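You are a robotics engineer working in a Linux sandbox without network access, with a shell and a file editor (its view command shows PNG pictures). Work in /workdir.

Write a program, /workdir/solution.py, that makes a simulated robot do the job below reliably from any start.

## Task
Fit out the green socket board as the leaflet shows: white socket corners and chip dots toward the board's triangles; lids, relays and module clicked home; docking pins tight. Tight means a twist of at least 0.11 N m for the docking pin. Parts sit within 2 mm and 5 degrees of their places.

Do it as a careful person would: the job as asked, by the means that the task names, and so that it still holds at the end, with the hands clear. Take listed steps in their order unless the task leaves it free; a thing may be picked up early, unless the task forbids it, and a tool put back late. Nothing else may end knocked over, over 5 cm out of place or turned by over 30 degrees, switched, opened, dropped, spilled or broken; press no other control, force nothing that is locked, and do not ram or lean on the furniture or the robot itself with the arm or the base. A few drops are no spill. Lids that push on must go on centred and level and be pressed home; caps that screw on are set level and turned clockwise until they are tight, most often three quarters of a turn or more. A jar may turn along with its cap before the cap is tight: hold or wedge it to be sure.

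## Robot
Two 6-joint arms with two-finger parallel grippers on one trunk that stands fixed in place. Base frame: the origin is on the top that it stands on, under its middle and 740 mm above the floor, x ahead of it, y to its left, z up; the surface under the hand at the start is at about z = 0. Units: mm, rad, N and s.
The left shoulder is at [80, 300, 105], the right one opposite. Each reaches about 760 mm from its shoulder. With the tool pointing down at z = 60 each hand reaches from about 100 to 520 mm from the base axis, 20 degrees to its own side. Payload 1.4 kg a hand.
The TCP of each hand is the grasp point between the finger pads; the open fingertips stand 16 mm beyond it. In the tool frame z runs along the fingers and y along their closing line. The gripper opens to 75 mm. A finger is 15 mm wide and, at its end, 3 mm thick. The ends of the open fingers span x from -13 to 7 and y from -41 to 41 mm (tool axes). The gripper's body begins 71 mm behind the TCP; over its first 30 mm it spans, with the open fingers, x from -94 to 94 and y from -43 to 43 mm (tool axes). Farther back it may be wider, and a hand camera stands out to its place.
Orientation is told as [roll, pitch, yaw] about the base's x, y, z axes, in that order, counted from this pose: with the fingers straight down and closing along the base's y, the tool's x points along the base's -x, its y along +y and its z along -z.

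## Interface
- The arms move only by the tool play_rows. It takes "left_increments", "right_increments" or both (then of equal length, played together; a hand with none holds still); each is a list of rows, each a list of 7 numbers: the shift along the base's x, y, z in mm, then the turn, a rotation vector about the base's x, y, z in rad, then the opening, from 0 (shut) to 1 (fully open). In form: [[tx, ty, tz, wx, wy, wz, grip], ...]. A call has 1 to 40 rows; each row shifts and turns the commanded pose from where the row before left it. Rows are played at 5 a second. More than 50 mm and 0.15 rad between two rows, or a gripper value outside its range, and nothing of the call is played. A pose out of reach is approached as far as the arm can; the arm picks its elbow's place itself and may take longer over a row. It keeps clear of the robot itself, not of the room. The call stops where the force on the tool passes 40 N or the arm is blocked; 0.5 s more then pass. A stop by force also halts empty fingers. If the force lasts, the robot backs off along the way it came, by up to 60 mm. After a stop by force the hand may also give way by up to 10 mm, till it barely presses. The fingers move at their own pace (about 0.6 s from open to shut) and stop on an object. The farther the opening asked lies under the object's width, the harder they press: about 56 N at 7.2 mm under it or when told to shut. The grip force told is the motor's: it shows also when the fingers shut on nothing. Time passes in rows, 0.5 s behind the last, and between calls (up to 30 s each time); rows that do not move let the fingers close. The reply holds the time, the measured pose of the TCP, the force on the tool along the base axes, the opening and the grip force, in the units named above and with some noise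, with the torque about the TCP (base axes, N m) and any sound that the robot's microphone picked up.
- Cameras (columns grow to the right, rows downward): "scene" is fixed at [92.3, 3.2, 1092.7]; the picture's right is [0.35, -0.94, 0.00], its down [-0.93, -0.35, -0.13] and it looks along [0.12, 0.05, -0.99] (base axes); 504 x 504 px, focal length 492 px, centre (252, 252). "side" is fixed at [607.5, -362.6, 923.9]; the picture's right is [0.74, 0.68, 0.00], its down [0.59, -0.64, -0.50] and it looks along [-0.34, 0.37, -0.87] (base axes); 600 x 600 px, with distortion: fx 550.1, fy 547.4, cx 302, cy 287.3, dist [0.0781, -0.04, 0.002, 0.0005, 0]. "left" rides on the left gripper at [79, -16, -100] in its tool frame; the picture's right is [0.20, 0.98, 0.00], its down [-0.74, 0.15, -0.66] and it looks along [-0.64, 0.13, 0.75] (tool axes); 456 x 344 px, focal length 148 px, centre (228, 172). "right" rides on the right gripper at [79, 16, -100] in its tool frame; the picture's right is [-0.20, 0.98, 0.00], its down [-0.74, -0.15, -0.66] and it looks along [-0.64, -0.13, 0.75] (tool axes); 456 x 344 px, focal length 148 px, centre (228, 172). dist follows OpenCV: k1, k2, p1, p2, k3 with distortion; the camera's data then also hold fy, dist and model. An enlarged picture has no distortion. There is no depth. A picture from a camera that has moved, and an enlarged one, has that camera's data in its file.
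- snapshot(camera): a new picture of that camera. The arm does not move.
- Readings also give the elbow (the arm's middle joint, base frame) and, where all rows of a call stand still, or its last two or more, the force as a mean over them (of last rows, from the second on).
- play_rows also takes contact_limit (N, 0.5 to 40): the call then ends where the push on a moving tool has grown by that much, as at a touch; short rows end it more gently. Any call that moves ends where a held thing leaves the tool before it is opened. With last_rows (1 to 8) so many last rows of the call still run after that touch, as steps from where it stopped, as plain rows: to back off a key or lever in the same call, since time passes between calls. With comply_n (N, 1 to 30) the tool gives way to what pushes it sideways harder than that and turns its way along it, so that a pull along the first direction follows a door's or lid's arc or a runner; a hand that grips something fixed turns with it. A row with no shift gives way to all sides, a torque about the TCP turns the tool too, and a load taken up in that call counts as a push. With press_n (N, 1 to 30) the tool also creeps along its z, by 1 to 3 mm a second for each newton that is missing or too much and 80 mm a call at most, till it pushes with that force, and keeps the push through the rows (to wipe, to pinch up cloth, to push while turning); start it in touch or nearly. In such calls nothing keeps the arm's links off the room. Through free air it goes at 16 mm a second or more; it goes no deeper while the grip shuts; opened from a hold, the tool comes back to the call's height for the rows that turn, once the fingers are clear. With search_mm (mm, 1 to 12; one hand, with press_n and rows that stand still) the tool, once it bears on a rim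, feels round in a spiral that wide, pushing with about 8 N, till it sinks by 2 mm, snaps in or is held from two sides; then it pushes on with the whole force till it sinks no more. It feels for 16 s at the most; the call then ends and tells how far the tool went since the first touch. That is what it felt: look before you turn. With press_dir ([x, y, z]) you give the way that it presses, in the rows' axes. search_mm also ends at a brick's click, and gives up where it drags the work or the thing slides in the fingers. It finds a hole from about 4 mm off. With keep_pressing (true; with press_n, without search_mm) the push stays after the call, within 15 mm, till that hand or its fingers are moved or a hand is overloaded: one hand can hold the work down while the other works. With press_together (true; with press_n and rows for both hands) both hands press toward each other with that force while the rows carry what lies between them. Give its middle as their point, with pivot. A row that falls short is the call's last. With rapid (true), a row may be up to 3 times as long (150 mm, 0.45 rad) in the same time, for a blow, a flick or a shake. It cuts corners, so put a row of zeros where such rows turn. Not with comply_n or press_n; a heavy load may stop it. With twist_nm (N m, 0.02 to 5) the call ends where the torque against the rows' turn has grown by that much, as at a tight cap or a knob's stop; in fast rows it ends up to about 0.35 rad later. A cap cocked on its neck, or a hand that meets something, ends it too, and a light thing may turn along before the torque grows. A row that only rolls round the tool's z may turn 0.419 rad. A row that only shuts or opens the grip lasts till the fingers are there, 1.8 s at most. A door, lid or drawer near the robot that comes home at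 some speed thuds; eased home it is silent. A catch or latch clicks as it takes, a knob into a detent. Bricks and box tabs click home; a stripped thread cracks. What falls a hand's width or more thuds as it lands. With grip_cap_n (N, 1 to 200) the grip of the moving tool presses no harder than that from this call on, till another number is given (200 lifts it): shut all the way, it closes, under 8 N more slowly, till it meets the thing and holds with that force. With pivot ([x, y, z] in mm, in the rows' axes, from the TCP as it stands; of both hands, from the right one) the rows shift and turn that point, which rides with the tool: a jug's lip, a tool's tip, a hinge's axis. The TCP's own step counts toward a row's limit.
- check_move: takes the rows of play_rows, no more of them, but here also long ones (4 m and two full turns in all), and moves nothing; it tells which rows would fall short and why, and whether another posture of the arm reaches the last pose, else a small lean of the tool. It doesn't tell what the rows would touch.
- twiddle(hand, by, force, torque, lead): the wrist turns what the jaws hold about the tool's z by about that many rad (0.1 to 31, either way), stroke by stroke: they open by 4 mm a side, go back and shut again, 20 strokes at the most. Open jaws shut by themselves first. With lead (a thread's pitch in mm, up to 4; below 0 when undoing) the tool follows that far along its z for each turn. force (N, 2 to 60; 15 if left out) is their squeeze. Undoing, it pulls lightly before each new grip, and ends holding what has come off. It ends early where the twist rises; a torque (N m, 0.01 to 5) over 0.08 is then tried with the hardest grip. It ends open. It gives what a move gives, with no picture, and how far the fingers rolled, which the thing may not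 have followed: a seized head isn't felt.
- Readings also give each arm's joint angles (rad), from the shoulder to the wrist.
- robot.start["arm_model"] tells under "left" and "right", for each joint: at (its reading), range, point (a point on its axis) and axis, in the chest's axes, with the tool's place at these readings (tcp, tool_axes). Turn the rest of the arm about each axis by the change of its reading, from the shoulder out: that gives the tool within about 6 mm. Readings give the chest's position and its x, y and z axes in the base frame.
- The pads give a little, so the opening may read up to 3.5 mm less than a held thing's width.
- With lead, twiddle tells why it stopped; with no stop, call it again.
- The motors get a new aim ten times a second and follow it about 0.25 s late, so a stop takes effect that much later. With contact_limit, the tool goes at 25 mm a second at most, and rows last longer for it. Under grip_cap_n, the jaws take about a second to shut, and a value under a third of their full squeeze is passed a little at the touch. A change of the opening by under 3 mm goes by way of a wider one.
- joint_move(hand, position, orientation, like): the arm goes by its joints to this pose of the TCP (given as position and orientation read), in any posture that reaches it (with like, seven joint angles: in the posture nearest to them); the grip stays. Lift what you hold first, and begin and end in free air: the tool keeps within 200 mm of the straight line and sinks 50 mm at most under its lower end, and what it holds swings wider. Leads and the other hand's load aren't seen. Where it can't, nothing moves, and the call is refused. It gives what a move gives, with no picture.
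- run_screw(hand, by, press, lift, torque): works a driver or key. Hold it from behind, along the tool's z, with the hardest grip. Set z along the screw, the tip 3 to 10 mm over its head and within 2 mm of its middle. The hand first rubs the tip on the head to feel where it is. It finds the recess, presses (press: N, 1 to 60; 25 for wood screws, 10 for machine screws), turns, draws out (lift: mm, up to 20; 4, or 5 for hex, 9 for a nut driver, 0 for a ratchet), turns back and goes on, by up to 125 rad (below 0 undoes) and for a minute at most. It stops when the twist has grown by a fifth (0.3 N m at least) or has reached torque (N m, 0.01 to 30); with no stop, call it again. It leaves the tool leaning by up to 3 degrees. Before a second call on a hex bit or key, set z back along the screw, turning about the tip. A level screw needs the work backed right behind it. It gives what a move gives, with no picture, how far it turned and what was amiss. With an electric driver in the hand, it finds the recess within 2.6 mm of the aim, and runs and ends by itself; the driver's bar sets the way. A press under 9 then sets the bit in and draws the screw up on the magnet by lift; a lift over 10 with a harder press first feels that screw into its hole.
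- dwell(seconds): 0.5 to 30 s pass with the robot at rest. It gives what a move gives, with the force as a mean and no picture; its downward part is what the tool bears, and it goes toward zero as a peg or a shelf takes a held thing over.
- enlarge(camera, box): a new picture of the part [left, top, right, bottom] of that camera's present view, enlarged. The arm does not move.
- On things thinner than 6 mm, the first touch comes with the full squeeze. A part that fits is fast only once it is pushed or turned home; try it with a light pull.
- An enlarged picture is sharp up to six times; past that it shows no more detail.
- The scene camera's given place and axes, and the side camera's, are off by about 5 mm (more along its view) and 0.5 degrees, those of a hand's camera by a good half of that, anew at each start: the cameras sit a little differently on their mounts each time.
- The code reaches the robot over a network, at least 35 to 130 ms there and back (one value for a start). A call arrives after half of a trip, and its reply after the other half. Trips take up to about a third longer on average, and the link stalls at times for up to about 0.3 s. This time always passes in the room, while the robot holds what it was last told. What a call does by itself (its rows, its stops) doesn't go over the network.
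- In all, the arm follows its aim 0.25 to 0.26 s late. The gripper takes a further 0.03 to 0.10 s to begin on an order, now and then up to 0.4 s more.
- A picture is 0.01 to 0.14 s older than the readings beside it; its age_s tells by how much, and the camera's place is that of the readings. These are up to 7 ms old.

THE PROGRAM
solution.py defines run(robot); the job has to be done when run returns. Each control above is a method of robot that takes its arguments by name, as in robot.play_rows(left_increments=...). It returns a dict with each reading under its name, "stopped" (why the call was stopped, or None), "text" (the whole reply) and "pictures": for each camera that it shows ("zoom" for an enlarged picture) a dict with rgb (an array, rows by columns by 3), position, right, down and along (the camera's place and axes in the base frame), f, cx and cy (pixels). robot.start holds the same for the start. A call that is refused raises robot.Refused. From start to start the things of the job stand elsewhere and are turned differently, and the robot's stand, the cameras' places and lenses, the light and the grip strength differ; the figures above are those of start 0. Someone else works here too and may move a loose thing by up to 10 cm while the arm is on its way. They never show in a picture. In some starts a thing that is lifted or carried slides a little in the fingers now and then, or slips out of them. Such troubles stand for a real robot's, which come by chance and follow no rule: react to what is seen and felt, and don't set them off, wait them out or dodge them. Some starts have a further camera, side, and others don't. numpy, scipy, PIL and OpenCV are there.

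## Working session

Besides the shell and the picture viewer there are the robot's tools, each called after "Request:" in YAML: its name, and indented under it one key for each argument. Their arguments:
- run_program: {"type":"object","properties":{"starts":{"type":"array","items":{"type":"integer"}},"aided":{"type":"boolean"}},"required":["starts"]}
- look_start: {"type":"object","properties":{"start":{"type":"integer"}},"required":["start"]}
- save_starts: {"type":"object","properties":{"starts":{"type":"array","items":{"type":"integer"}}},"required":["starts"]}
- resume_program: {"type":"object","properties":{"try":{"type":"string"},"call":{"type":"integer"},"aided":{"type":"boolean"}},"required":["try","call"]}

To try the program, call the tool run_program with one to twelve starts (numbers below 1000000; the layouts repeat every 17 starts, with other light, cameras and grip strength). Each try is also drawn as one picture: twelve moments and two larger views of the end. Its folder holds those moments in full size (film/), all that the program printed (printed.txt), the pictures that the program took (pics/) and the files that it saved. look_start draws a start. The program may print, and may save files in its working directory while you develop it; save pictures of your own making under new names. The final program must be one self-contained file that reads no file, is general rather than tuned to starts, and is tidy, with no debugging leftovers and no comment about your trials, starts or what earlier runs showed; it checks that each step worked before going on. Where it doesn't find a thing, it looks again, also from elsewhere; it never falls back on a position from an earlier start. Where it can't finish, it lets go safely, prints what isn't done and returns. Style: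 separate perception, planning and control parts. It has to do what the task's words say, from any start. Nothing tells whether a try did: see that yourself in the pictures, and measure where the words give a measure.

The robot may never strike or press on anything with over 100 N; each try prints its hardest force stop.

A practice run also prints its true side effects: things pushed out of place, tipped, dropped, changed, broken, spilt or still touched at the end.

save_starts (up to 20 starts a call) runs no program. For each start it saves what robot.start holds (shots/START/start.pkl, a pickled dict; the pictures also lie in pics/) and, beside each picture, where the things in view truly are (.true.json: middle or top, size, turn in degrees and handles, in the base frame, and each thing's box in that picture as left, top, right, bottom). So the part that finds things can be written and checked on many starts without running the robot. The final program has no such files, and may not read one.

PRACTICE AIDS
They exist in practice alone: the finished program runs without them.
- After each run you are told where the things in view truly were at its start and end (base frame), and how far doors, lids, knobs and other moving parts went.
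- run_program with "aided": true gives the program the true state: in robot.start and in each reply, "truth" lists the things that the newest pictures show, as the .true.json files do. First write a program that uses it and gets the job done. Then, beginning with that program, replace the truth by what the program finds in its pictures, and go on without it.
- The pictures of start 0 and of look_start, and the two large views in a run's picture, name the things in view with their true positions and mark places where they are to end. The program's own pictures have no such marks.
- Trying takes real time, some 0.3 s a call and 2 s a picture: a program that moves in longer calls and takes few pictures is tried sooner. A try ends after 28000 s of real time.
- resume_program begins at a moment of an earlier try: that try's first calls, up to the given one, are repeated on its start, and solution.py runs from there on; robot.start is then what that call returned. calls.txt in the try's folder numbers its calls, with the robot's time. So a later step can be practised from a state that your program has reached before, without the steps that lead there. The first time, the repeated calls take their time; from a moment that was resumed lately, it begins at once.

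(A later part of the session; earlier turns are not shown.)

```bash
cd /workdir && cat src/35_models.py src/38_bench.py src/40_arm_model.py
```

```text
# ======================================================================
# The things of the job. A part's frame lies under its middle, with z up as it is mounted.
# The board's frame lies on the table under its middle, with y toward the row of relays.
# ======================================================================

CORNERS = [(1, 1), (-1, 1), (-1, -1), (1, -1)]
SIDES = [(1, 0), (0, 1), (-1, 0), (0, -1)]
UP, DOWN, X_UP, Y_UP = (0, 0, 1), (0, 0, -1), (1, 0, 0), (0, 1, 0)
PCB_TOP, BUSH_TOP, BASE_TOP, SLOT_TOP, TRAY_TOP, PEDESTAL_TOP = 17.2, 23.7, 26.1, 26.9, 10.8, 21.0
SITES = [(-42, -22), (42, -22)]
BUSHES = [(-103, -22), (103, -22)]
RELAY_BASES = [(-68, 48), (-35, 48), (35, 48), (68, 48)]
MODULE_SLOT = (0, 48)
PIN_ENTRY = 6.3     # how high over its seat a docking pin stands when its thread starts
PEDESTALS = [(-36, -60), (36, -60)]


def board_shape():
    solids = [block("steel", 231, 150, 0, 14.2, radius=8.2), block("green", 179.8, 149.8, 14.2, PCB_TOP),
              block("black", 27.7, 11.6, PCB_TOP, SLOT_TOP, *MODULE_SLOT)]
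    marks = [mark(rectangle(18.8, 2.1, *MODULE_SLOT), SLOT_TOP, -1)]
    for x, y in SITES:
        triangle = np.array([(-37.3, -26.9), (-26.9, -37.3), (-26.9, -26.9)]) + (x, y)
        marks += [mark(rectangle(50.8, 50.8, x, y), PCB_TOP, 1), mark(rectangle(49.1, 49.1, x, y), PCB_TOP, -1),
                  mark(triangle, PCB_TOP, 1)]
        marks += [mark(circle(1.8, x + 3.6 * k, -65.1 - 1.25 * (-1) ** (k + 9), 8), PCB_TOP, 1) for k in range(-9, 10)]
        solids += [lathe("steel", [(3.8, PCB_TOP), (3.8, 23.1), (2.3, 24.1)], x + k, y - k) for k in (-18.5, 18.5)]
    for x, y in RELAY_BASES:
        solids.append(block("white", 24, 19.85, PCB_TOP, BASE_TOP, x, y))
        marks += [mark(rectangle(3.85, 1.85, x + 5.5 * a, y + 4 * b), BASE_TOP, -1) for a, b in CORNERS]
    for x, y in BUSHES:
        solids.append(lathe("brass", [(20, 14), (20, BUSH_TOP)], x, y))
        marks.append(mark(circle(8, x, y), BUSH_TOP, 0))
    solids += [lathe("steel", [(5.2, PCB_TOP), (5.2, 18.8)], x, y) for x in (-85, 85) for y in (-69, 0, 69)]
    return Shape(solids, marks, 1.5)


def tray_shape():
    marks = [mark(rectangle(16.2, 11.4, x, 68), TRAY_TOP, -1) for x in (-57, -19, 19, 57)]
    marks += [mark(rectangle(19.2, 2.4, 0, 4), TRAY_TOP, -1)] + [mark(circle(5.2, x, 4), TRAY_TOP, -1) for x in (-50, 50)]
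    return Shape([block("cream", 152, 190, 0, TRAY_TOP, radius=6.5, bevel=0.5)], marks, 2.0)


def socket_shape():
    posts = [block("white" if (a, b) == (-1, -1) else "brown", *size, 11.8, 16.5, a * x, b * y)
             for a, b in CORNERS for size, x, y in (((12.5, 7.6), 17.55, 20), ((7.6, 12.5), 20, 17.55))]
    return Shape([block("brown", 48, 48, 0, 12, radius=2.4), *posts], [mark(rectangle(30.85, 30.85), 12, -1)])


def chip_shape():
    return Shape([block("green", 31, 31, 0, 1.2), block("black", 30.9, 30.9, 1.2, 4.4, radius=0.9)],
                 [mark(circle(7.05, -10.25, -10.25), 4.4, 1)])


def lid_shape():
    legs = [block("black", 2 if a else 17.6, 2 if b else 17.6, 0, 10, 26.1 * a, 26.1 * b) for a, b in SIDES]
    screws = [mark(circle(4.4, 21.1 * a, 21.1 * b, 12), 18.2, 0) for a, b in CORNERS]
    return Shape([block("blue", 54.9, 54.9, 10, 18, radius=4.8), *legs], [mark(rectangle(26.7, 26.7), 18, 0), *screws])


def sink_shape():
    row = np.linspace(-14.38, 14.38, 6)
    return Shape([block("steel", 25.5, 25.5, 0, 9.5), block("steel", 32.1, 32.1, 9.5, 12.6),
                  *[block("steel", 3.34, 3.34, 12.6, 26.6, x, y) for x in row for y in row]])


def pin_shape():
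    return Shape([lathe("steel", [(5, 0), (5, 8)]), lathe("steel", [(19.65, 8), (19.65, 24)]),
                  lathe("steel", [(10, 24), (10, 43.5), (7.3, 49.3), (2.9, 52)])])


def relay_shape(paint):
    blades = [block("steel", 3, 1.15, -0.2, 7, 5.55 * a, 4.05 * b) for a, b in CORNERS]
    return Shape([block(paint, 22.15, 16.1, 7, 31.2, radius=1.6, bevel=0.3), *blades])


def module_shape():
    return Shape([block("red", 26.3, 12.25, 8, 30.1, radius=2.65, bevel=0.6), block("brass", 18.25, 1.05, -0.1, 8)])


def octagon(diameter, bottom, top, x=0.0, y=0.0):
    return prism("", circle(diameter * 1.04, x, y, 8), bottom, top)


def box(width, depth, bottom, top, x=0.0, y=0.0):
    return block("", width, depth, bottom, top, x, y)


@dataclass(frozen=True)
class Faces:
    """Two opposite faces that the fingers can hold: the sides, across one axis, of a box round the part's z."""
    axis: int
    size: tuple
    bottom: float
    cost: float = 0.0

    @property
    def centre(self):
        return EZ * (self.bottom + self.size[2] / 2)


@dataclass(eq=False)
class Kind:
    name: str
    paint: str              # its main colour
    count: int              # how many the job needs
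    shape: Shape            # what it looks like
    hull: list              # what it takes up
    faces: list             # where it can be held
    turns: int              # in how many turns about its z it is the same
    floor: float            # how low the fingers may reach on it when it is mounted
    plug: float             # how deep it sinks into its seat
    sides: tuple = ()       # axes that can point up when it lies on a side
    key: tuple = None       # a white spot that tells its four corners apart
    drop: float = 0.0       # how high over its seat it is let go, because the fingers reach below it
    range_error: float = 0.0    # how much farther from the camera it looks between the fingers than it is

    @property
    def attitudes(self):
        """The axes of its own that can point up when it rests."""
        return [UP, *self.sides] + [DOWN] * (self is not PIN)

    @cached_property
    def points(self):
        return np.concatenate([surface_points(solid, 8) for solid in self.hull])

    @cached_property
    def screen(self):
        return Shape(self.hull, spacing=20)

    @cached_property
    def core(self):
        return max(self.hull, key=lambda solid: np.ptp(solid.corners, axis=0).prod())

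    @cached_property
    def middle(self):
        return np.array([0, 0, self.points[:, 2].max() / 2])

    @cached_property
    def radius(self):
        return np.linalg.norm(self.shape.corners - self.middle, axis=1).max()

    def resting(self, up):
        """The part's pose with this axis of its own up, over a frame on the table under its middle."""
        tip = np.eye(3) if up == UP else rotation(EX * math.pi if up == DOWN else np.cross(up, EZ) * math.pi / 2)
        return pose(-tip @ self.middle - EZ * ((self.shape.corners - self.middle) @ tip[2]).min(), tip)


def surface_points(solid, spacing):
    """Points on a solid's corners and along its edges."""
    points = [solid.corners]
    for start, end in solid.corners[solid.sides[:, :2]]:
        points.append(np.linspace(start, end, int(np.linalg.norm(end - start) / spacing) + 2)[1:-1])
    return np.concatenate(points)


def square_faces(width, bottom, top, length=None):
    return [Faces(0, (width, length or width, top - bottom), bottom), Faces(1, (length or width, width, top - bottom), bottom)]


def relay_kind(paint):
    return Kind(f"{paint} relay", paint, 2, relay_shape(paint), [box(22, 16, 7, 31), box(14, 9, 0, 7)],
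                [Faces(1, (22, 16, 24), 7), Faces(0, (22, 16, 24), 7, 0.3), Faces(2, (14, 9, 31), 0, 2.0)],
                2, 11.0, 7.3, (X_UP, Y_UP), range_error=3.2)


PIN = Kind("docking pin", "grey", 2, pin_shape(), [octagon(5, 0, 8), octagon(20, 8, 24), octagon(10, 24, 52)],
           [Faces(1, (6, 20, 16), 8), Faces(1, (4, 10, 14), 30, 0.3)], 24, 11.0, 8.0, (X_UP,))
SOCKET = Kind("socket", "brown", 2, socket_shape(),
              [box(48, 48, 0, 12)] + [box(12.8, 12.8, 12, 16.5, 17.6 * a, 17.6 * b) for a, b in CORNERS],
              square_faces(48, 0, 12), 1, 2.5, 7.0, key=(-19.5, -19.5, 16.5))
CHIP = Kind("chip", "black", 2, chip_shape(), [box(31, 31, 0, 4)], square_faces(31, 0, 4), 1, -2.0, 4.5,
            key=(-10.25, -10.25, 4.4), drop=2.8)
LID = Kind("lid", "blue", 2, lid_shape(), [box(55, 55, 10, 18), box(54.4, 18, 0, 10), box(18, 54.4, 0, 10)],
           square_faces(55, 10, 18, 44), 4, 6.0, 10.0)
SINK = Kind("heat sink", "grey", 2, sink_shape(), [box(26, 26, 0, 9.3), box(32, 32, 9.3, 27)],
            square_faces(32, 9.3, 27), 4, 11.0, 8.5, (X_UP,))
ORANGE_RELAY, BLACK_RELAY = relay_kind("orange"), relay_kind("black")
MODULE = Kind("module", "red", 1, module_shape(), [box(26, 12, 8, 30), box(18, 2, 0, 8)],
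              [Faces(1, (26, 12, 22), 8), Faces(0, (26, 12, 22), 8, 0.3), Faces(2, (18, 8, 30), 0, 2.0)],
              2, 12.0, 8.0, (Y_UP, X_UP), range_error=1.5)
LOOK_ALIKES = [(LID,), (SOCKET, ORANGE_RELAY), (MODULE,), (CHIP, BLACK_RELAY), (SINK, PIN)]
KINDS = [kind for family in LOOK_ALIKES for kind in family]

BOARD_SHAPE, TRAY_SHAPE = board_shape(), tray_shape()
SLOT_HULL = box(28, 12, PCB_TOP, SLOT_TOP, *MODULE_SLOT)
BOARD_HULL = [box(232, 152, 0, PCB_TOP), SLOT_HULL, *[box(24, 20, PCB_TOP, BASE_TOP, x, y) for x, y in RELAY_BASES],
              *[octagon(20, 14, BUSH_TOP, x, y) for x, y in BUSHES]]
TRAY_HULL = [box(152, 190, 0, TRAY_TOP), *[box(17, 17, TRAY_TOP, PEDESTAL_TOP, x, y) for x, y in PEDESTALS]]


@lru_cache(maxsize=None)
def finger_shape(opening):
    """The fingers as the hand's camera sees them, in the tool's frame."""
    levels = [(13.7, -3.3, 5.35, 0, 3.0), (-3.4, -20, 5.7, 0.05, 5.6), (-19.6, -34.2, 6.4, 1.1, 9.1), (-41.6, -58.6, 5.1, 3.4, 20.1)]
    return Shape(finger_solids(opening, levels), spacing=1.5)


def finger_solids(opening, levels):
    """Both fingers, from levels of z, back x, front x, and the inner and outer face's distance from the pad."""
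    solids = []
    for sign in (-1, 1):
        rings = [[(x, sign * (opening / 2 + y), z) for x, y in ((back, inner), (front, inner), (front, outer), (back, outer))]
                 for z, back, front, inner, outer in levels]
        solids += [Solid("black", lower, upper) for lower, upper in zip(rings, rings[1:])]
    return solids


# ======================================================================
# What is known about the bench
# ======================================================================

@dataclass(eq=False)
class Part:
    kind: Kind
    pose: np.ndarray
    doubt: float = 3.0      # how far it may be from that pose
    mounted: bool = False

    @property
    def middle(self):
        return transform(self.pose, self.kind.middle)

    @property
    def up(self):
        """The axis of its own that points up."""
        return nearest_axis(self.pose[2, :3])


@dataclass(eq=False)
class Seat:
    name: str
    kind: Kind
    place: np.ndarray       # the mounted part's pose in the board's frame
    clicks: bool = False
    under: "Seat" = None    # the seat that has to be filled first
    part: Part = None

    @property
    def ready(self):
        return self.part is None and (self.under is None or self.under.part is not None)

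    def reopen(self):
        """Count the part in it as a loose one again."""
        self.part.mounted, self.part.doubt, self.part = False, 2.0, None


def leaflet_steps():
    """The seats, step by step as on the leaflet."""
    def stack(kind, z, under=(None, None), clicks=False):
        return [Seat(f"{kind.name} on site {number + 1}", kind, pose((*SITES[number], PCB_TOP + z)), clicks, under[number])
                for number in range(2)]

    def relays(kind, numbers):
        return [Seat(f"{kind.name} in K{k}", kind, pose((*RELAY_BASES[k - 1], BASE_TOP - kind.plug)), True) for k in numbers]

    pins = [Seat(f"{side} docking pin", PIN, pose((*bush, BUSH_TOP - PIN.plug))) for side, bush in zip(("left", "right"), BUSHES)]
    sockets = stack(SOCKET, 0)
    chips = stack(CHIP, 12, sockets)
    lids = stack(LID, 6.7, chips, True)
    module = Seat("module in the ID slot", MODULE, pose((*MODULE_SLOT, SLOT_TOP - MODULE.plug)), True)
    return [pins, sockets, chips, lids, stack(SINK, 15.7, lids), relays(ORANGE_RELAY, (1, 3)), relays(BLACK_RELAY, (2, 4)), [module]]


@dataclass
class Bench:
    board: np.ndarray = None
    tray: np.ndarray = None
    parts: list = field(default_factory=list)       # on the table or on the board, not in a hand
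    fixtures: list = field(default_factory=list)    # bodies that stay where they are
    strangers: list = field(default_factory=list)   # bodies over things that are no part of the job
    phantoms: list = field(default_factory=list)    # parts that seemed to be there from afar, but not from near by

    def carriers(self):
        """The bodies of the board and of the tray."""
        return [(solid, self.board, 0.0) for solid in BOARD_HULL] + [(solid, self.tray, 0.5) for solid in TRAY_HULL if self.tray is not None]

    @staticmethod
    def fill(seat, part, place):
        seat.part, part.pose, part.doubt, part.mounted = part, place, 0.0, True

    def move_board(self, board):
        for part in self.parts:
            if part.mounted:
                part.pose = board @ inverse(self.board) @ part.pose
        self.board = board

    def pedestals(self):
        """The poses of chips on the tray."""
        return [self.tray @ pose((x, y, PEDESTAL_TOP)) for x, y in PEDESTALS if self.tray is not None]

    def bodies(self, without=(), strangers=True):
        parts = [(solid, part.pose, part.doubt) for part in self.parts if part not in without for solid in part.kind.hull]
        return self.fixtures + self.carriers() + parts + (self.strangers if strangers else [])

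    def has_room_for(self, part):
        """Whether nothing that is known speaks against a part at this place."""
        return (all(np.linalg.norm(other.middle - part.middle) > 12 for other in self.parts)
                and all(np.linalg.norm(other.middle - part.middle) > 5 for other in self.phantoms if other.kind is part.kind))

    def missing(self, kind):
        return kind.count - sum(part.kind is kind for part in self.parts)

    def loose(self, kind):
        return [part for part in self.parts if part.kind is kind and not part.mounted]

    def floor(self, point):
        """The height of what a thing would rest on at this point of the table."""
        carriers = self.carriers() + [(solid, part.pose, 0.0) for part in self.parts if part.mounted for solid in part.kind.hull]
        above, below = np.append(point[:2], 200), np.append(point[:2], -1)[None]
        return max([transform(frame, solid.corners)[:, 2].max() for solid, frame, _ in carriers
                    if solid.hides(transform(inverse(frame), above), transform(inverse(frame), below), 0)[0]], default=0.0)

    def screens(self, without=()):
        """The parts, as screens for fits."""
        return [(part.kind.screen, part.pose, 0.5) for part in self.parts if part not in without]


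def robot_bodies(models):
    """The robot's own stand: the middle column, and each arm's foot."""
    middle = pose([*np.mean([model.foot[:2] - model.base for model in models], 0), 0])
    bodies = [(octagon(105, 0, 130), middle, 4.0), (octagon(60, 0, 700), middle @ turn(EY, -10 * DEG), 4.0)]
    for model in models:
        bodies += [(box(74, 204, 0, 6), pose(model.foot), 2.0), (octagon(80, 0, 140), pose(model.foot), 4.0)]
    return bodies


def leaflet_body(start, end):
    """A sheet that leans back from a line on the table, which runs from right to left."""
    half = np.linalg.norm(end - start) / 2
    rings = [at_height(rectangle(300 - lean, 2 * half, 150 + lean / 2), z) for lean, z in ((0, 0), (145, 265))]
    along = end - start
    return Solid("", *rings), flat_pose(*(start + end) / 2, 0, math.atan2(-along[0], along[1])), 3.0


# ======================================================================
# Perception: where a hand and its camera truly are
# ======================================================================

PAD = np.array([0.0, 0.0, 8.0])


def tool_reading(readings, side):
    axes = Rotation.from_euler("xyz", readings[f"{side}_orientation"]).as_matrix() @ TOOL_DOWN
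    return pose(readings[f"{side}_position"], axes)


class ArmModel:
    """An arm as its motors read it (`nominal`) and as it truly stands (`actual`), with its camera's mount."""

    DOUBT = np.array([2.5 * DEG] * 6 + [3.0] * 3 + [0.3 * DEG] * 3 + [8.0, 8.0, 3.0] + [0.6 * DEG] * 2)

    def __init__(self, start, side):
        chest = pose(start["chest position"], Rotation.from_matrix(np.array(start["chest axes"]).T).as_matrix())
        self.side = side
        self.nominal, self.actual = (Kinematics(start["arm_model"][side], chest) for _ in range(2))
        self.base = self.nominal.base
        self.wide = View(start["pictures"][side])
        self.given_mount = inverse(self.nominal.tool) @ self.wide.frame
        self.board_sights = []
        self.finger_sight = None
        self.set_errors(np.zeros(len(self.DOUBT)))

    def set_errors(self, errors):
        """Six joint offsets, the camera's shift and turn on its mount, and the shift and tilt of the arm's foot."""
        self.errors = errors
        self.actual.at = self.nominal.at - errors[:6]
        self.mount = nudged(self.given_mount, errors[6:12])
        foot = pose([*self.base, 0])
        self.foot = np.append(self.base + errors[12:14], 0)
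        self.actual.stand = nudged(foot, np.append(errors[12:], 0)) @ inverse(foot)

    def calibrate(self):
        """Set the errors so that all sightings agree with where the fingers and the board are."""
        def residuals(errors):
            self.set_errors(errors)
            terms = [errors / self.DOUBT]
            if self.finger_sight is not None:
                terms.append((transform(inverse(self.mount), PAD) - self.finger_sight) / 0.4)
            for joints, seen, place in self.board_sights:
                shift, spin = difference(self.actual.chain(joints)[0] @ self.mount @ seen, place)
                terms += [shift / 0.5, spin / (0.1 * DEG)]
            return np.concatenate(terms)

        self.set_errors(least_squares(residuals, self.errors, x_scale=self.DOUBT, loss="soft_l1", f_scale=2.5, ftol=1e-5).x)
```

```bash
cd /workdir && cat src/45_table.py src/47_parts.py src/50_closeups.py
```

```text
# ======================================================================
# Perception: the table as a whole
# ======================================================================

def stitched(tiles):
    """One view from rows of enlarged pictures, each of which has its own exposure."""
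    rows = [[tile["rgb"] + np.float32(1) for tile in row] for row in tiles]
    for above, row in zip([None] + rows, rows):
        if above is not None:
            row[0] *= np.median(above[0][-1].sum(1) / row[0][0].sum(1))
        for left, tile in zip(row, row[1:]):
            tile *= np.median(left[:, -1].sum(1) / tile[:, 0].sum(1))
    whole = np.vstack([np.hstack(row) for row in rows])
    return View({**tiles[0][0], "rgb": np.clip(whole * 105 / np.median(whole), 1, 255)})


def morph(mask, operation, size):
    return cv2.morphologyEx(mask.astype(np.uint8), operation, np.ones((size, size), np.uint8)) > 0


TINTS = {"grey": (0.0, -0.04), "brown": (0.39, -0.62), "orange": (0.65, -0.92), "red": (1.15, -0.08),
         "blue": (-0.55, 0.57), "green": (-0.62, -0.28)}     # logarithms of red and of blue over green


def tint_of(logarithms):
    return logarithms[..., [0, 2]] - logarithms[..., 1:2]


def sort_tints(tint):
    """Where each paint is the nearest one. Brown and orange are not told apart, nor black and grey."""
    nearest = np.argmin([np.linalg.norm(tint - np.float32(known), axis=-1) for known in TINTS.values()], 0)
    paints = {name: nearest == number for number, name in enumerate(TINTS)}
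    paints["brown"] = paints["orange"] = paints["brown"] | paints["orange"]
    return {**paints, "black": paints["grey"]}


def within_reach(x, y):
    return (x > 10) & (np.abs(y) < 520) & (np.hypot(x - 60, np.abs(y) - 280) < 600)


class TableMap:
    """A picture laid onto a level plane just over the table, with its points sorted by colour."""

    LOW, HIGH, LEVEL, PIXEL = np.array([-20.0, -620.0]), np.array([700.0, 620.0]), 12.0, 1.25

    def __init__(self, view, camera, screens):
        self.view, self.camera, self.screens = view, camera, screens
        x, y = np.meshgrid(*[np.arange(low, high, self.PIXEL) for low, high in zip(self.LOW, self.HIGH)], indexing="ij")
        pixels = view.project(transform(inverse(camera), np.dstack([x, y, np.full_like(x, self.LEVEL)])))
        colours = cv2.remap(cv2.GaussianBlur(view.rgb, (0, 0), 1.0), pixels.astype(np.float32), None, cv2.INTER_LINEAR)
        self.seen = view.contains(pixels, 2)
        self.seen &= ~self.cover(screens)
        self.within_reach = within_reach(x, y)
        self.logarithms = logarithms = np.log(colours + np.float32(4))
        tint, light = tint_of(logarithms), logarithms.max(2)
        self.paints = {name: self.seen & paint for name, paint in sort_tints(tint).items()}
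        bluish = self.paints["grey"] & (tint[..., 1] - tint[..., 0] > 0.16)
        mat = bluish if bluish.sum() > 0.1 * self.seen.sum() else self.seen
        self.light = light - np.median(light[mat]) if mat.any() else light
        self.paints["black"] = self.paints["grey"] & (self.light < -0.8)
        self.things = self.seen & (np.linalg.norm(tint - np.median(tint[mat], 0), axis=2) > 0.1) | self.paints["black"]
        self.paints["grey"] &= self.things

    def cells(self, points):
        """The rows and columns at which points in space show."""
        eye = self.camera[:3, 3]
        stretch = (eye[2] - self.LEVEL) / np.maximum(eye[2] - points[:, 2:], 0.05 * eye[2])
        return (eye[:2] + (points[:, :2] - eye[:2]) * stretch - self.LOW) / self.PIXEL

    def point(self, cell, z):
        """The point at some height that shows at a row and column."""
        eye = self.camera[:3, 3]
        return eye + (np.append(self.LOW + np.asarray(cell) * self.PIXEL, self.LEVEL) - eye) * (eye[2] - z) / (eye[2] - self.LEVEL)

    def cover(self, bodies, grow=0.0):
        """Where the bodies show."""
        mask = np.zeros(self.seen.shape, np.uint8)
        for body, frame, extra in bodies:
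            for solid in getattr(body, "solids", [body]):
                outline = cv2.convexHull(np.round(self.cells(transform(frame, solid.corners))[:, ::-1]).astype(np.int32))
                cv2.fillConvexPoly(mask, outline, 1)
                if extra + grow > 0:
                    cv2.polylines(mask, [outline], True, 1, max(1, round(2 * (extra + grow) / self.PIXEL)))
        return mask > 0

    def shows(self, points, border=0.0):
        """Which of the points show, with this much room round them."""
        seen = morph(self.seen, cv2.MORPH_ERODE, 1 + 2 * round(border / self.PIXEL))
        return ndimage.map_coordinates(seen, self.cells(points).T, order=0)

    def changed_since(self, first):
        """Where the map differs from an earlier one of the same camera."""
        change, both = self.logarithms - first.logarithms, self.seen & first.seen
        return morph(both & (np.abs(change - np.median(change[both], 0)).max(2) > 0.3), cv2.MORPH_OPEN, 3)

    def patches(self, mask, least, most=np.inf):
        """The connected pieces of a mask with areas in this range (mm2), the largest first, as rows and columns."""
        _, labels, stats, _ = cv2.connectedComponentsWithStats(mask.astype(np.uint8))
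        areas = stats[:, cv2.CC_STAT_AREA] * self.PIXEL ** 2
        return [np.argwhere(labels == label) for label in np.argsort(-areas) if label and least <= areas[label] <= most]

    def track(self, shape, place, screens):
        """The fit of a large flat thing that should lie at this pose."""
        doubt = spread([4, 4, 1], [0.1 * DEG, 0.1 * DEG, 2 * DEG])
        return fit_shape(shape, place, doubt, [(self.view, self.camera)], self.screens + screens)

    def _slab_guesses(self, cells, size):
        """Poses of a rectangle that has a corner in a corner of a patch, and a side along one of its long sides."""
        hull = cv2.approxPolyDP(cv2.convexHull(cells.astype(np.int32)), 3, True)[:, 0]
        outline = np.array([self.point(cell, self.LEVEL) for cell in hull])
        guesses = []
        for side in sorted(np.roll(outline, -1, 0) - outline, key=lambda side: -np.linalg.norm(side))[:3]:
            for quarter, corner in itertools.product(range(4), CORNERS):
                frame = flat_pose(0, 0, 0, math.atan2(side[1], side[0]) + quarter * math.pi / 2)
                local = transform(inverse(frame), outline)[:, :2] * corner
                guess = frame @ pose([*(local.max(0) - np.array(size) / 2) * corner, 0])
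                if all((gap(guess, other) > np.array([15, 4 * DEG])).any() for other in guesses):
                    guesses.append(guess)
        return guesses

    def find_slab(self, shape, size, mask, screens=()):
        """The best fit of a large flat thing, which shows in a mask with this size unless it is partly hidden; or None."""
        doubt = spread([30, 30, 6], [0.6 * DEG, 0.6 * DEG, 4 * DEG])
        fits = [search_shape(shape, guess, doubt, self.view, self.camera, 30, [*self.screens, *screens], tries=1)
                for cells in self.patches(morph(mask, cv2.MORPH_CLOSE, 7), 5000, 45000)[:3]
                for guess in self._slab_guesses(cells, size)]
        best = max(fits, key=lambda fit: fit.evidence, default=None)
        return best if best is not None and best.support > 0.45 else None

    def find_board(self, screens=()):
        return self.find_slab(BOARD_SHAPE, (180, 150), self.paints["green"], screens)

    def find_tray(self, bench):
        pale = self.paints["grey"] & (self.light > 0) & ~self.cover([(BOARD_HULL[0], bench.board, 6.0), *bench.fixtures])
        return self.find_slab(TRAY_SHAPE, (152, 190), morph(pale, cv2.MORPH_OPEN, 5))

    def find_leaflet(self, bench):
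        """The body of the leaflet that stands behind the board, or None."""
        paper = ndimage.binary_fill_holes(morph(self.things & (self.light > -0.2), cv2.MORPH_CLOSE, 3) | ~self.seen)
        paper &= self.seen & ~self.cover([(BOARD_HULL[0], bench.board, 6.0)])
        for cells in self.patches(morph(paper, cv2.MORPH_OPEN, 45), 15000):
            hull = cv2.approxPolyDP(cv2.convexHull(cells.astype(np.int32)), 3, True)[:, 0]
            corners = np.array([self.point(cell, 0) for cell in hull])
            for start, end in zip(corners, np.roll(corners, -1, 0)):
                ends = transform(inverse(bench.board), sorted([start, end], key=lambda corner: corner[1]))
                if ends[0, 0] > 60 and ends[1, 0] < -60 and 100 < ends[:, 1].min() and ends[:, 1].max() < 260:
                    return leaflet_body(*transform(bench.board, ends)[:, :2])
        return None

    def find_strangers(self, bench):
        """Bodies over whatever stands on the table and is not known; at the table's rim they are tall."""
        bodies = []
        unknown = morph(self.things & ~self.cover(bench.bodies(), 7.0), cv2.MORPH_OPEN, 5)
        for cells in self.patches(unknown, 200):
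            squares = cells // 60
            for square in np.unique(squares, axis=0):
                hull = cv2.convexHull(cells[(squares == square).all(1)].astype(np.int32))
                outline = np.array([self.point(cell, 0)[:2] for cell in cv2.approxPolyDP(hull, 2, True)[:, 0]])
                if len(outline) > 2:
                    rim = np.abs(outline[:, 1]).min() > 490 or outline[:, 0].min() > 640
                    bodies.append((prism("", outline, 0, 250 if rim else 45), np.eye(4), 2.0))
        return bodies


# ======================================================================
# Perception: finding the parts on maps of the table
# ======================================================================

def keyed(kind, place, view, camera):
    """The pose, turned by quarters so that the part's white spot lies where the picture shows it."""
    if kind.key is None or place[2, 2] < 0:
        return place
    poses = [place @ turn(EZ, quarter * math.pi / 2) for quarter in range(4)]
    spots = at_height(circle(3, count=8), 0) + kind.key
    pixels = view.project(transform(inverse(camera), [transform(other, spots) for other in poses]))
    white = np.median(cv2.remap(view.rgb, pixels.astype(np.float32), None, cv2.INTER_LINEAR).min(2), axis=1)
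    return poses[white.argmax()] if white.max() > 1.4 * np.sort(white)[-2] else place


@dataclass
class Sighting:
    kind: Kind
    fit: Fit
    score: float    # how well its edges and its colour agree with the picture, up to 1
    shown: float    # the share of it that nothing hides

    @property
    def merit(self):
        return self.score * self.shown * math.sqrt(self.fit.length)

    @property
    def convincing(self):
        return self.score > 0.13 and self.fit.support > 0.42

    @property
    def sure(self):
        return self.score > 0.28 and self.fit.support > 0.6 and self.shown > 0.95


class PartFinder:
    """Explains the coloured patches on a map by parts that rest there."""

    def __init__(self, table, bench, first=None):
        """Parts on the board and on the tray are sought only where the map differs from a `first` one."""
        self.table, self.bench = table, bench
        self.carried = table.cover(bench.carriers(), 4.0)
        self.open = table.within_reach & ~self.carried & ~table.cover(bench.fixtures)
        if first is not None:
            self.open |= self.carried & table.changed_since(first)
        self.pedestals = table.cover([(CHIP.screen, place, 4.0) for place in bench.pedestals()])
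        self.black = table.paints["black"] & ~table.cover([(SLOT_HULL, bench.board, 2.5)])
        self.explained = {}

    def screens(self, middle, without=()):
        """What may hide a part at this point."""
        eye, probes = self.table.camera[:3, 3], at_height(circle(70, *middle[:2], 8), middle[2])
        bodies = self.table.screens + [(solid, frame, -0.5) for solid, frame, _ in self.bench.bodies(without, strangers=False)]
        return [(body, frame, grow) for body, frame, grow in bodies
                if body.hides(transform(inverse(frame), eye), transform(inverse(frame), probes), grow + 25).any()]

    def paint(self, kind):
        if kind is CHIP:
            return self.black | (self.table.paints["green"] & ~self.carried)
        return self.black if kind.paint == "black" else self.table.paints[kind.paint]

    def free(self, without=()):
        """Where the map shows no known part."""
        return self.table.seen & ~self.table.cover([(part.kind.screen, part.pose, 1.5) for part in self.bench.parts if part not in without])

    def judge(self, kind, fit, free):
        body = [(kind.screen, fit.pose, 0.0)]
        inside, paint = self.table.cover(body), self.paint(kind)
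        shown = (inside & free).sum() / (inside.sum() + 1)
        around = self.table.cover(body, 7.0) & ~self.table.cover(body, 2.0) & free
        clutter = np.where(self.carried, paint & (self.open | self.pedestals), self.table.things)
        core = self.table.cover([(kind.core, fit.pose, 0.0)]) & free
        filled = paint[core].sum() / (core.sum() + 10)
        return Sighting(kind, fit, fit.support * (filled - clutter[around].sum() / (around.sum() + 20)), shown)

    def guesses(self, kind, cell):
        """Poses in which the part could rest with its middle showing at this cell."""
        for up in kind.attitudes:
            rest = kind.resting(up)
            height = transform(rest, kind.middle)[2]
            floor = self.bench.floor(self.table.point(cell, self.bench.floor(self.table.point(cell, height + 10)) + height))
            turns = 1 if up[2] == 0 else 4 if kind.key else kind.turns
            for yaw in np.arange(0, 2 * math.pi / turns - 1e-3, 15 * DEG):
                yield up, flat_pose(*self.table.point(cell, floor + height)[:2], floor, yaw) @ rest

    def fit(self, kind, guess, screens, start=None):
        doubt = spread([10, 10, 0.3], [0.5 * DEG, 0.5 * DEG, 10 * DEG])
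        return fit_shape(kind.shape, guess, doubt, [(self.table.view, self.table.camera)], screens, start, (3, 2, 1.3, 1.0))

    def explain(self, kind, cells, free):
        """The sighting of a part, resting in any way, that explains a patch best; None if there is none."""
        view, camera, middle = self.table.view, self.table.camera, cells.mean(0)
        reach = 10 + max(0, np.linalg.norm(cells - middle, axis=1).max() * self.table.PIXEL - kind.radius)
        screens, starts = self.screens(self.table.point(middle, 10)), {}
        for up, guess in self.guesses(kind, middle):
            slid = slide_shape(kind.shape, guess, view, camera, reach, screens, 4 if kind is SINK else 1)
            starts.setdefault(up, [(1.0, guess, guess)] * (kind is PIN)).extend((match, guess, start) for match, start in slid)
        sightings = [self.judge(kind, self.fit(kind, guess, screens, start), free) for found in starts.values()
                     for _, guess, start in sorted(found, key=lambda option: -option[0])[:5 if kind is SINK else 3]]
        return max(sightings, key=lambda seen: seen.merit * (1 + 0.2 * seen.fit.pose[2, 2]), default=None)

    def sightings(self, family):
        """Convincing sightings of these look-alike kinds, for the patches that no known part explains."""
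        free, found = self.free(), []
        mask = np.any([self.paint(kind) for kind in family], 0) & free & (self.open | self.pedestals & (CHIP in family))
        for cells in self.table.patches(morph(mask, cv2.MORPH_CLOSE, 5), 30 if PIN in family else 120, 7000)[:12]:
            options = []
            for kind in [CHIP] if self.pedestals[tuple(cells.T)].mean() > 0.5 else family:
                patch = kind, len(cells), *cells[0]
                if patch not in self.explained:
                    self.explained[patch] = self.explain(kind, cells, free)
                options.append(self.explained[patch])
            found.append(max(filter(None, options), key=lambda seen: seen.merit, default=None))
        return [seen for seen in found if seen is not None and seen.convincing and seen.shown > 0.7]

    def part(self, seen):
        return Part(seen.kind, keyed(seen.kind, seen.fit.pose, self.table.view, self.table.camera), 2.0 if seen.sure else 4.0)

    def still_there(self, part):
        """Whether the part lies where it is thought to, or cannot be seen there."""
        seen = self.judge(part.kind, self.fit(part.kind, part.pose, self.screens(part.middle, [part])), self.free([part]))
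        return seen.shown < 0.7 or (seen.convincing and gap(seen.fit.pose, part.pose)[0] < 7)

    def has_left(self, part):
        """Whether a mounted part's place is in view and shows neither its colour nor its edges."""
        core = self.table.cover([(part.kind.core, part.pose, 0.0)])
        shown = core & self.table.seen
        if shown.sum() < 0.7 * core.sum():
            return False
        fit = self.fit(part.kind, part.pose, self.screens(part.middle, [part]))
        return self.paint(part.kind)[shown].mean() < 0.2 or fit.support < 0.25


def discover(finders, bench):
    """Add to the bench the parts that it lacks, the most convincing first. Returns the parts that were passed over."""
    spare = []
    for family in LOOK_ALIKES:
        options = []
        while lacking := [kind for kind in family if bench.missing(kind) > 0]:
            options = []
            for finder in finders:
                options += [(seen, part) for seen in finder.sightings(lacking) for part in [finder.part(seen)]
                            if part.kind in lacking and bench.has_room_for(part)]
                if any(seen.sure for seen, _ in options):
                    break
            if not options:
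                break
            options.sort(key=lambda option: (option[0].sure, option[0].fit.support * min(option[0].score, 0.25) * option[0].shown))
            bench.parts.append(options.pop()[1])
        spare += [part for _, part in options if part.kind is PIN and bench.has_room_for(part)]
    return spare


# ======================================================================
# Perception: close-ups from a hand's camera
# ======================================================================

def fit_resting(kind, place, view, camera, screens, reach):
    """A part that rests within `reach` mm of a pose. Its height is known better than its size in the picture tells."""
    doubt = spread([reach / 2, reach / 2, 0.2], [0.4 * DEG, 0.4 * DEG, 5 * DEG])
    return search_shape(kind.shape, place, doubt, view, camera, reach, screens, np.array([-5, 0, 5]) * DEG, 3)


def has_paint(kind, place, view, camera):
    """Whether a picture shows the part's colour where the part should be."""
    middle = kind.core.corners.mean(0)
    points = transform(inverse(camera) @ place, middle + 0.65 * (surface_points(kind.core, 4) - middle))
    colours = cv2.remap(view.rgb, view.project(points)[None].astype(np.float32), None, cv2.INTER_LINEAR)
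    paints = sort_tints(tint_of(np.log(colours + np.float32(4))))
    return (paints[kind.paint] | (paints["green"] & (kind is CHIP))).mean() > 0.3


def recognise(kind, middle, view, camera, screens, bench):
    """A part that rests in any way near this point, or None."""
    pixel = np.linalg.norm(middle - camera[:3, 3]) / view.focal[0]
    table = TableMap(view.reduced(min(1.0, pixel / 0.55)), camera, screens)
    finder = PartFinder(table, bench)
    seen = finder.explain(kind, table.cells(at_height(circle(2 * kind.radius + 12, *middle[:2]), middle[2])), finder.free())
    return seen and fit_resting(kind, seen.fit.pose, view, camera, screens + bench.screens(), 4)


def squared(kind, hold):
    """A part's pose in the tool's frame as shut fingers leave it: centred between them and flat against them."""
    closing = hold[1, :3]
    if kind is PIN:
        axis = unit(closing * [1, 1, 0])
    else:
        axis = np.array(nearest_axis(closing), float)
    axes = rotation(np.cross(hold[:3, :3] @ axis, EY)) @ hold[:3, :3]
    return pose(transform(hold, kind.middle) * [1, 0, 1] - axes @ kind.middle, axes)


def fit_held(kind, hold, tool, view, camera, screens, reach):
    """A part between the fingers, within `reach` mm of this pose in the tool's frame."""
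    guess = tool @ squared(kind, hold)
    doubt = spread([2.0, 0.5, 2.0], [1 * DEG, (0.7 if kind is CHIP else 4) * DEG, 1 * DEG], tool[:3, :3])
    if not reach:
        return fit_shape(kind.shape, guess, doubt, [(view, camera)], screens, tool @ hold)
    return search_shape(kind.shape, guess, doubt, view, camera, reach, screens)


def fit_seated(kind, place, view, camera, screens):
    """A part that was let go on a seat: flat in it, unless the picture speaks for its standing high or on one edge."""
    sights, width = [(view, camera)], np.ptp(kind.core.corners[:, 0])
    flat = fit_shape(kind.shape, place, spread([0.7, 0.7, 0.3], [0.5 * DEG, 0.5 * DEG, 2 * DEG]), sights, screens)
    faults = [pose(EZ * kind.plug)] + [pose(EZ * kind.plug / 2, rotation(np.array([x, y, 0]) * kind.plug / width * tilt))
                                       for x, y, tilt in [(0, 0, 0), *[(*side, 1) for side in SIDES]][kind is CHIP:]]
    doubt = spread([1.2, 1.2, 0.3], [0.7 * DEG, 0.7 * DEG, 2 * DEG])
    faulty = max((fit_shape(kind.shape, place @ fault, doubt, sights, screens) for fault in faults), key=lambda fit: fit.support)
    return flat if flat.support + 0.07 * (flat.support > 0.5) > faulty.support else faulty


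def fit_board(board, view, camera, screens, reach):
    """The board, within `reach` mm of a pose, in a picture that shows a piece of it."""
    doubt = spread([2.0, 2.0, 1.0], [0.3 * DEG, 0.3 * DEG, 1 * DEG])
    if not reach:
        return fit_shape(BOARD_SHAPE, board, doubt, [(view, camera)], screens)
    return search_shape(BOARD_SHAPE, board, doubt, view, camera, reach, screens)
```

```bash
cd /workdir && cat src/60_clearance.py src/62_routes.py src/64_grasps.py
```

```text
# ======================================================================
# Planning: keeping the hand, its load and the arm clear of things
# ======================================================================

TIP = 16.0
FINGER_LEVELS = [(TIP, -6, 6, 0, 3), (2, -20, 6.5, 0, 5.3), (-19, -40, 7, 0, 9.5), (-33, -60, 7, 0, 16),
                 (-42, -94, 7, 0, 24), (-57, -94, 7, 0, 32)]


class Hand:
    """The room that a gripper takes at one opening: points in its tool frame, each with a distance to keep."""

    def __init__(self, side, opening):
        camera_y = -16 if side == "left" else 16
        rails = 112 + max(0, opening - 35)
        self.solids = finger_solids(opening, FINGER_LEVELS) + [box(100, rails, -80, -57, -40)]
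        points = np.concatenate([surface_points(solid, 4 if solid.corners[:, 2].min() > 0 else 11) for solid in self.solids])
        points = np.unique(points.round(2), axis=0)
        balls = np.array([(-44, 0, -z, 42) for z in (100, 130, 160)] + [(84, camera_y, -106, 24)]
                         + [(x, camera_y / 2, -128 + x / 4, 14) for x in (0, 20, 40, 60)], float)
        self.solids += [octagon(76, -175, -80, -44), box(36, 36, -124, -88, 84, camera_y), box(80, 24, -138, -105, 30, camera_y / 2)]
        self.points = np.concatenate([points, balls[:, :3]])
        self.margins = np.concatenate([0.5 + 0.06 * (TIP - points[:, 2]), balls[:, 3]])

    @cached_property
    def clutter(self):
        return Clutter((solid, np.eye(4), 0.0) for solid in self.solids)


@lru_cache(maxsize=None)
def _hand(side, opening):
    return Hand(side, opening)


def hand_at(side, opening):
    return _hand(side, round(opening))


def arm_balls(points):
    """Balls, as middles and radii, that cover the upper arm, the forearm and the wrist."""
    _, shoulder, elbow, wrist, side, _ = points
    middles = np.concatenate([np.linspace(shoulder, elbow, 6), np.linspace(elbow, wrist, 6)[1:], [side]])
    return middles, np.full(len(middles), 48.0)


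class Clutter:
    """Convex bodies on the table, each given as a solid, its pose and how far to grow it."""

    def __init__(self, bodies):
        self.bodies = list(bodies)
        count = max([len(solid.planes) for solid, _, _ in self.bodies], default=1)
        self.planes = np.zeros((len(self.bodies), count, 4), np.float32)
        self.low, self.high = np.zeros((2, len(self.bodies), 3))
        for number, (solid, frame, grow) in enumerate(self.bodies):
            planes = solid.planes @ inverse(frame) - [0, 0, 0, grow]
            self.planes[number] = planes[np.arange(count) % len(planes)]
            corners = transform(frame, solid.corners)
            self.low[number], self.high[number] = corners.min(0) - grow, corners.max(0) + grow

    def room(self, points, margins, enough=20.0):
        """The least distance of the points from any body, less their margins; `enough` at the most."""
        reach = (np.broadcast_to(margins, len(points)) + enough)[:, None]
        above, below = points + reach, points - reach
        bodies = np.flatnonzero(((self.low < above.max(0)) & (self.high > below.min(0))).all(1))
        if not len(bodies):
            return enough
        near = ((self.low[bodies, None] < above) & (self.high[bodies, None] > below)).all(2)
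        body, point = np.nonzero(near)
        if not len(body):
            return enough
        planes = self.planes[bodies[body]]
        distance = (np.einsum("nkj,nj->nk", planes[..., :3], points[point]) + planes[..., 3]).max(1)
        return min(enough, (distance - reach[point, 0]).min() + enough)


def arm_bodies(model, joints, opening):
    """An arm that stands still, as bodies for the other one to keep clear of."""
    tool, points, _ = model.actual.chain(joints)
    bodies = [(solid, tool, 8.0) for solid in hand_at(model.side, opening).solids]
    for start, end in zip(points[1:4], points[2:5]):
        axes = Rotation.align_vectors([end - start], [EZ])[0].as_matrix()
        bodies.append((octagon(90, -40, np.linalg.norm(end - start) + 40), pose(start, axes), 5.0))
    return bodies + [(octagon(150, -60, 75), pose(points[2]), 5.0)]


OUTWARD, INWARD = 28 * DEG, -38 * DEG   # the headings at which the arms rest, and from which they bare the table's sides


def rest_pose(model, heading=OUTWARD, radius=205, height=140):
    """The hand pointing down, at a heading that counts outward from straight ahead."""
    heading *= 1 if model.side == "left" else -1
    position = model.base + radius * np.array([math.cos(heading), math.sin(heading)])
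    return pose([*position, height], rotation(EZ * heading) @ TOOL_DOWN)


class Mover:
    """One arm among the things on the table, with its fingers at some opening and perhaps a load."""

    JOINT_MARGIN = 0.04

    def __init__(self, model, clutter, opening, load=None, tips_on_table=False):
        self.model, self.arm, self.clutter = model, model.actual, clutter
        self.hand = hand_at(model.side, opening)
        self.points, self.margins = self.hand.points, self.hand.margins
        if load is not None:
            self.points, self.margins = np.concatenate([self.points, load]), np.append(self.margins, np.full(len(load), 0.5))
        self.off_table = self.points[:, 2] < (-4 if tips_on_table else np.inf)

    def reaches(self, tool):
        return self.arm.margin(tool) > self.JOINT_MARGIN

    def room(self, joints, enough):
        """How far the hand, its load and the arm stay from touching anything; `enough` at the most."""
        tool, axes, _ = self.arm.chain(joints)
        points = transform(tool, self.points)
        middles, radii = arm_balls(axes)
        own = np.linalg.norm(points[::4, None] - middles[:6], axis=2) - radii[:6] - self.margins[::4, None] / 2
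        return min(self.clutter.room(points, self.margins, enough), self.clutter.room(middles[4:], radii[4:], enough),
                   (points[:, 2] - self.margins)[self.off_table].min(), own.min())

    def fits(self, tool, room=0.0):
        return self.reaches(tool) and self.room(self.arm.solve(tool), room + 1) >= room

    def leaned(self, tool, pivot=None, room=None):
        """The pose, leaned about a point toward or away from the arm's base as little as it takes; else None."""
        pivot = tool[:3, 3] if pivot is None else pivot
        axis = np.cross(unit(np.append(pivot[:2] - self.arm.base, 0)), EZ)
        for lean in sorted(range(-45, 61, 3), key=abs):
            result = pose(pivot) @ turn(axis, lean * DEG) @ pose(-pivot) @ tool
            if self.reaches(result) if room is None else self.fits(result, room):
                return result
        return None

    def _lifted(self, joints, height, radius):
        tool = self.arm.chain(joints)[0]
        offset = tool[:2, 3] - self.arm.base
        position = self.arm.base + unit(offset) * np.clip(np.linalg.norm(offset), *radius)
        result = self.leaned(pose([*position, max(height, tool[2, 3])], tool[:3, :3]))
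        return joints if result is None else self.arm.solve(result)

    def _slack(self, route, worst):
        """The least room along a route beyond what is wanted, which is little at its ends; gives up below `worst`."""
        steps = np.array([route[0]] + joint_steps(self.arm, route, 14.0, 0.1))
        way = np.append(0, np.cumsum(np.abs(np.diff(steps, axis=0) * [350, 350, 300, 200, 170, 100]).max(1)))
        wanted = np.minimum(np.minimum(way, way[-1] - way) * 0.2 - 1.5, 12.0)
        slack = 0.0
        for joints, room in zip(steps[1:-1], wanted[1:-1]):
            slack = min(slack, self.room(joints, max(room, 0) + 1) - room)
            if slack < worst:
                break
        return slack

    def route(self, start, goal, allowed):
        """Joint waypoints from joint angles to a tool pose, over and round what is in the way; None if there are none."""
        end = self.arm.solve(goal)
        best, most = None, -10.0
        ways = list(itertools.product((None, -20 * DEG), ((0, 999), (190, 400), (230, 300)), (90, 115, 145, 200)))
        if gap(self.arm.chain(start)[0], goal)[0] < 45:
            ways.insert(0, (None, (0, 999), 0))
        for heading, radius, height in ways:
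            middle = [self._lifted(joints, height, radius) for joints in (start, end)]
            if heading is not None:     # the wrist turns at this heading, over the open table
                swing = self.arm.solve(rest_pose(self.model, heading))[0]
                middle[1:1] = [np.append(swing, joints[1:]) for joints in middle]
            route = [start, self._lifted(start, height, (0, 999)), *middle, self._lifted(end, height, (0, 999)), end]
            slack = self._slack(route, most)
            if slack > most and allowed(route):
                best, most = route, slack
            if most >= 0:
                break
        return best


def joint_steps(arm, route, shift, spin):
    """Joint angles along a route, so close together that the tool's steps stay under these sizes."""
    steps = []
    for start, end in zip(route, route[1:]):
        if np.abs(end - start).max() < 1e-4:
            continue
        tools = [arm.chain(joints)[0] for joints in np.linspace(start, end, 5)]
        longest = np.max([gap(a, b) for a, b in zip(tools, tools[1:])], axis=0)
        steps += list(np.linspace(start, end, math.ceil(4.3 * (longest / [shift, spin]).max()) + 1)[1:])
    return steps or [route[-1]]


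# ======================================================================
# Planning: ways to hold a part, and to reach it where it lies or goes
# ======================================================================

FINGER_OUTLINE = np.array([(-6, TIP), (6, TIP), (7, -19), (-40, -19), (-20, 2)], float)
HANDOVER_GAP, BACK_OFF = 4.0, 38.0


@dataclass(eq=False)
class Grasp:
    tool: np.ndarray    # the tool's pose in the part's frame
    width: float
    cost: float = 0.0

    def lowest(self, up):
        """How far down the fingers reach, along a direction in the part's frame."""
        return (transform(self.tool, np.insert(FINGER_OUTLINE, 1, 0, axis=1)) @ up).min()


def grip_cost(kind, faces, tool):
    """The cost of a grasp by how much of the faces its pads cover, and how centrally; None if too little."""
    x, y, z = transform(inverse(tool), kind.points).T
    if ((np.abs(y) > faces.size[faces.axis] / 2 + 1) & (z < TIP + 2) & (x < 8) & (x > z - TIP - 8)).any():
        return None
    shares = [[0] if axis == faces.axis else np.arange(-4, 5) / 9 for axis in range(3)]
    spots = np.array(list(itertools.product(*shares))) * faces.size + faces.centre
    x, _, z = transform(inverse(tool), spots).T
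    covered = (z < TIP) & (z > -10) & (x < 6) & (x > np.maximum(-12, z - TIP - 5))
    if covered.sum() < 3:
        return None
    depth = np.ptp(z[covered]) + faces.size[2 if faces.axis < 2 else 0] / 9
    if depth < min(5.5, faces.size[2] - 1.5):
        return None
    return 8 / depth + 0.12 * np.linalg.norm(spots[covered, :2].mean(0))


@lru_cache(maxsize=None)
def grasps_of(kind, up=UP):
    """Grasps, best first, of a part that rests with this axis of its own up."""
    grasps, rise = [], np.array(up, float)
    floor = kind.floor if up == UP else 1.5 - kind.resting(up)[2, 3]
    shifts = list(itertools.product((0, -4, 4), (0, 4, 8))) if kind.turns == 2 or kind is PIN else [(0, 0)]
    for faces, flip, lean in itertools.product(kind.faces, (1, -1), np.arange(-48, 49, 8) * DEG):
        if up[faces.axis]:
            continue
        closing = np.eye(3)[faces.axis]
        approach = rotation(closing * lean) @ -rise
        axes = np.column_stack([np.cross(flip * closing, approach), flip * closing, approach])
        reach = min(10.0, np.abs(approach) @ faces.size / 2 + 5)
        for offset, shallower in shifts:
            aim = faces.centre + axes[:, 0] * (offset + (0 if kind is PIN and up == UP else 2))
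            grasp = Grasp(pose(aim + approach * (reach - TIP), axes), faces.size[faces.axis])
            grasp.tool = backed(grasp.tool, max(0, floor - grasp.lowest(rise)) / math.cos(lean) + shallower)
            cost = grip_cost(kind, faces, grasp.tool)
            if cost is not None:
                grasp.cost = cost + faces.cost + 3 * lean * lean + 0.5 * abs(lean) + 0.03 * abs(offset)
                grasps.append(grasp)
    return sorted(grasps, key=lambda grasp: grasp.cost)


def alike(kind, place):
    """The poses that the part cannot be told from, with the same axis up."""
    poses = [place @ turn(EZ, 2 * math.pi * k / kind.turns) for k in range(kind.turns)]
    return [other for other in poses if other[2, :3] @ place[2, :3] > 0.99]


def nearest_alike(kind, place, near):
    """The same part's pose, turned to look alike, that is nearest to another pose."""
    return min((place @ turn(EZ, 2 * math.pi * k / kind.turns) for k in range(kind.turns)), key=lambda other: gap(other, near)[1])


def variants(kind, grasp):
    """The same grasp on the part turned to look alike."""
    return [replace(grasp, tool=turn(EZ, 2 * math.pi * k / kind.turns) @ grasp.tool)
            for k in range(0, kind.turns, 6 if kind is PIN else 1)]


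def resembles(kind, grasp, other):
    return any((gap(variant.tool, other.tool) < np.array([3, 6 * DEG])).all() for variant in variants(kind, grasp))


def steepness(kind, grasp, mount):
    """How steeply the camera looks down on a part that is held upright: 1 from straight above."""
    return unit(transform(grasp.tool, mount[:3, 3]) - kind.middle)[2]


def backed(tool, distance):
    return shifted(tool, -tool[:3, 2] * distance)


def hands_room(side, grasp, other_side, other):
    """The least room between two hands on one part, while either opens and draws back from it."""
    if grasp.tool[:3, 2] @ other.tool[:3, 2] > math.cos(55 * DEG):
        return -1.0
    room = 3.0
    for (side_a, a), (side_b, b) in itertools.permutations([(side, grasp), (other_side, other)]):
        still, moving = hand_at(side_a, a.width), hand_at(side_b, b.width + 2 * HANDOVER_GAP)
        for distance in (0, 12, BACK_OFF):
            relative = inverse(a.tool) @ backed(b.tool, distance)
            room = min(room, still.clutter.room(transform(relative, moving.points), moving.margins + 1, 3),
                       moving.clutter.room(transform(inverse(relative), still.points), still.margins + 1, 3))
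            if room < 0:
                return room
    return room
```

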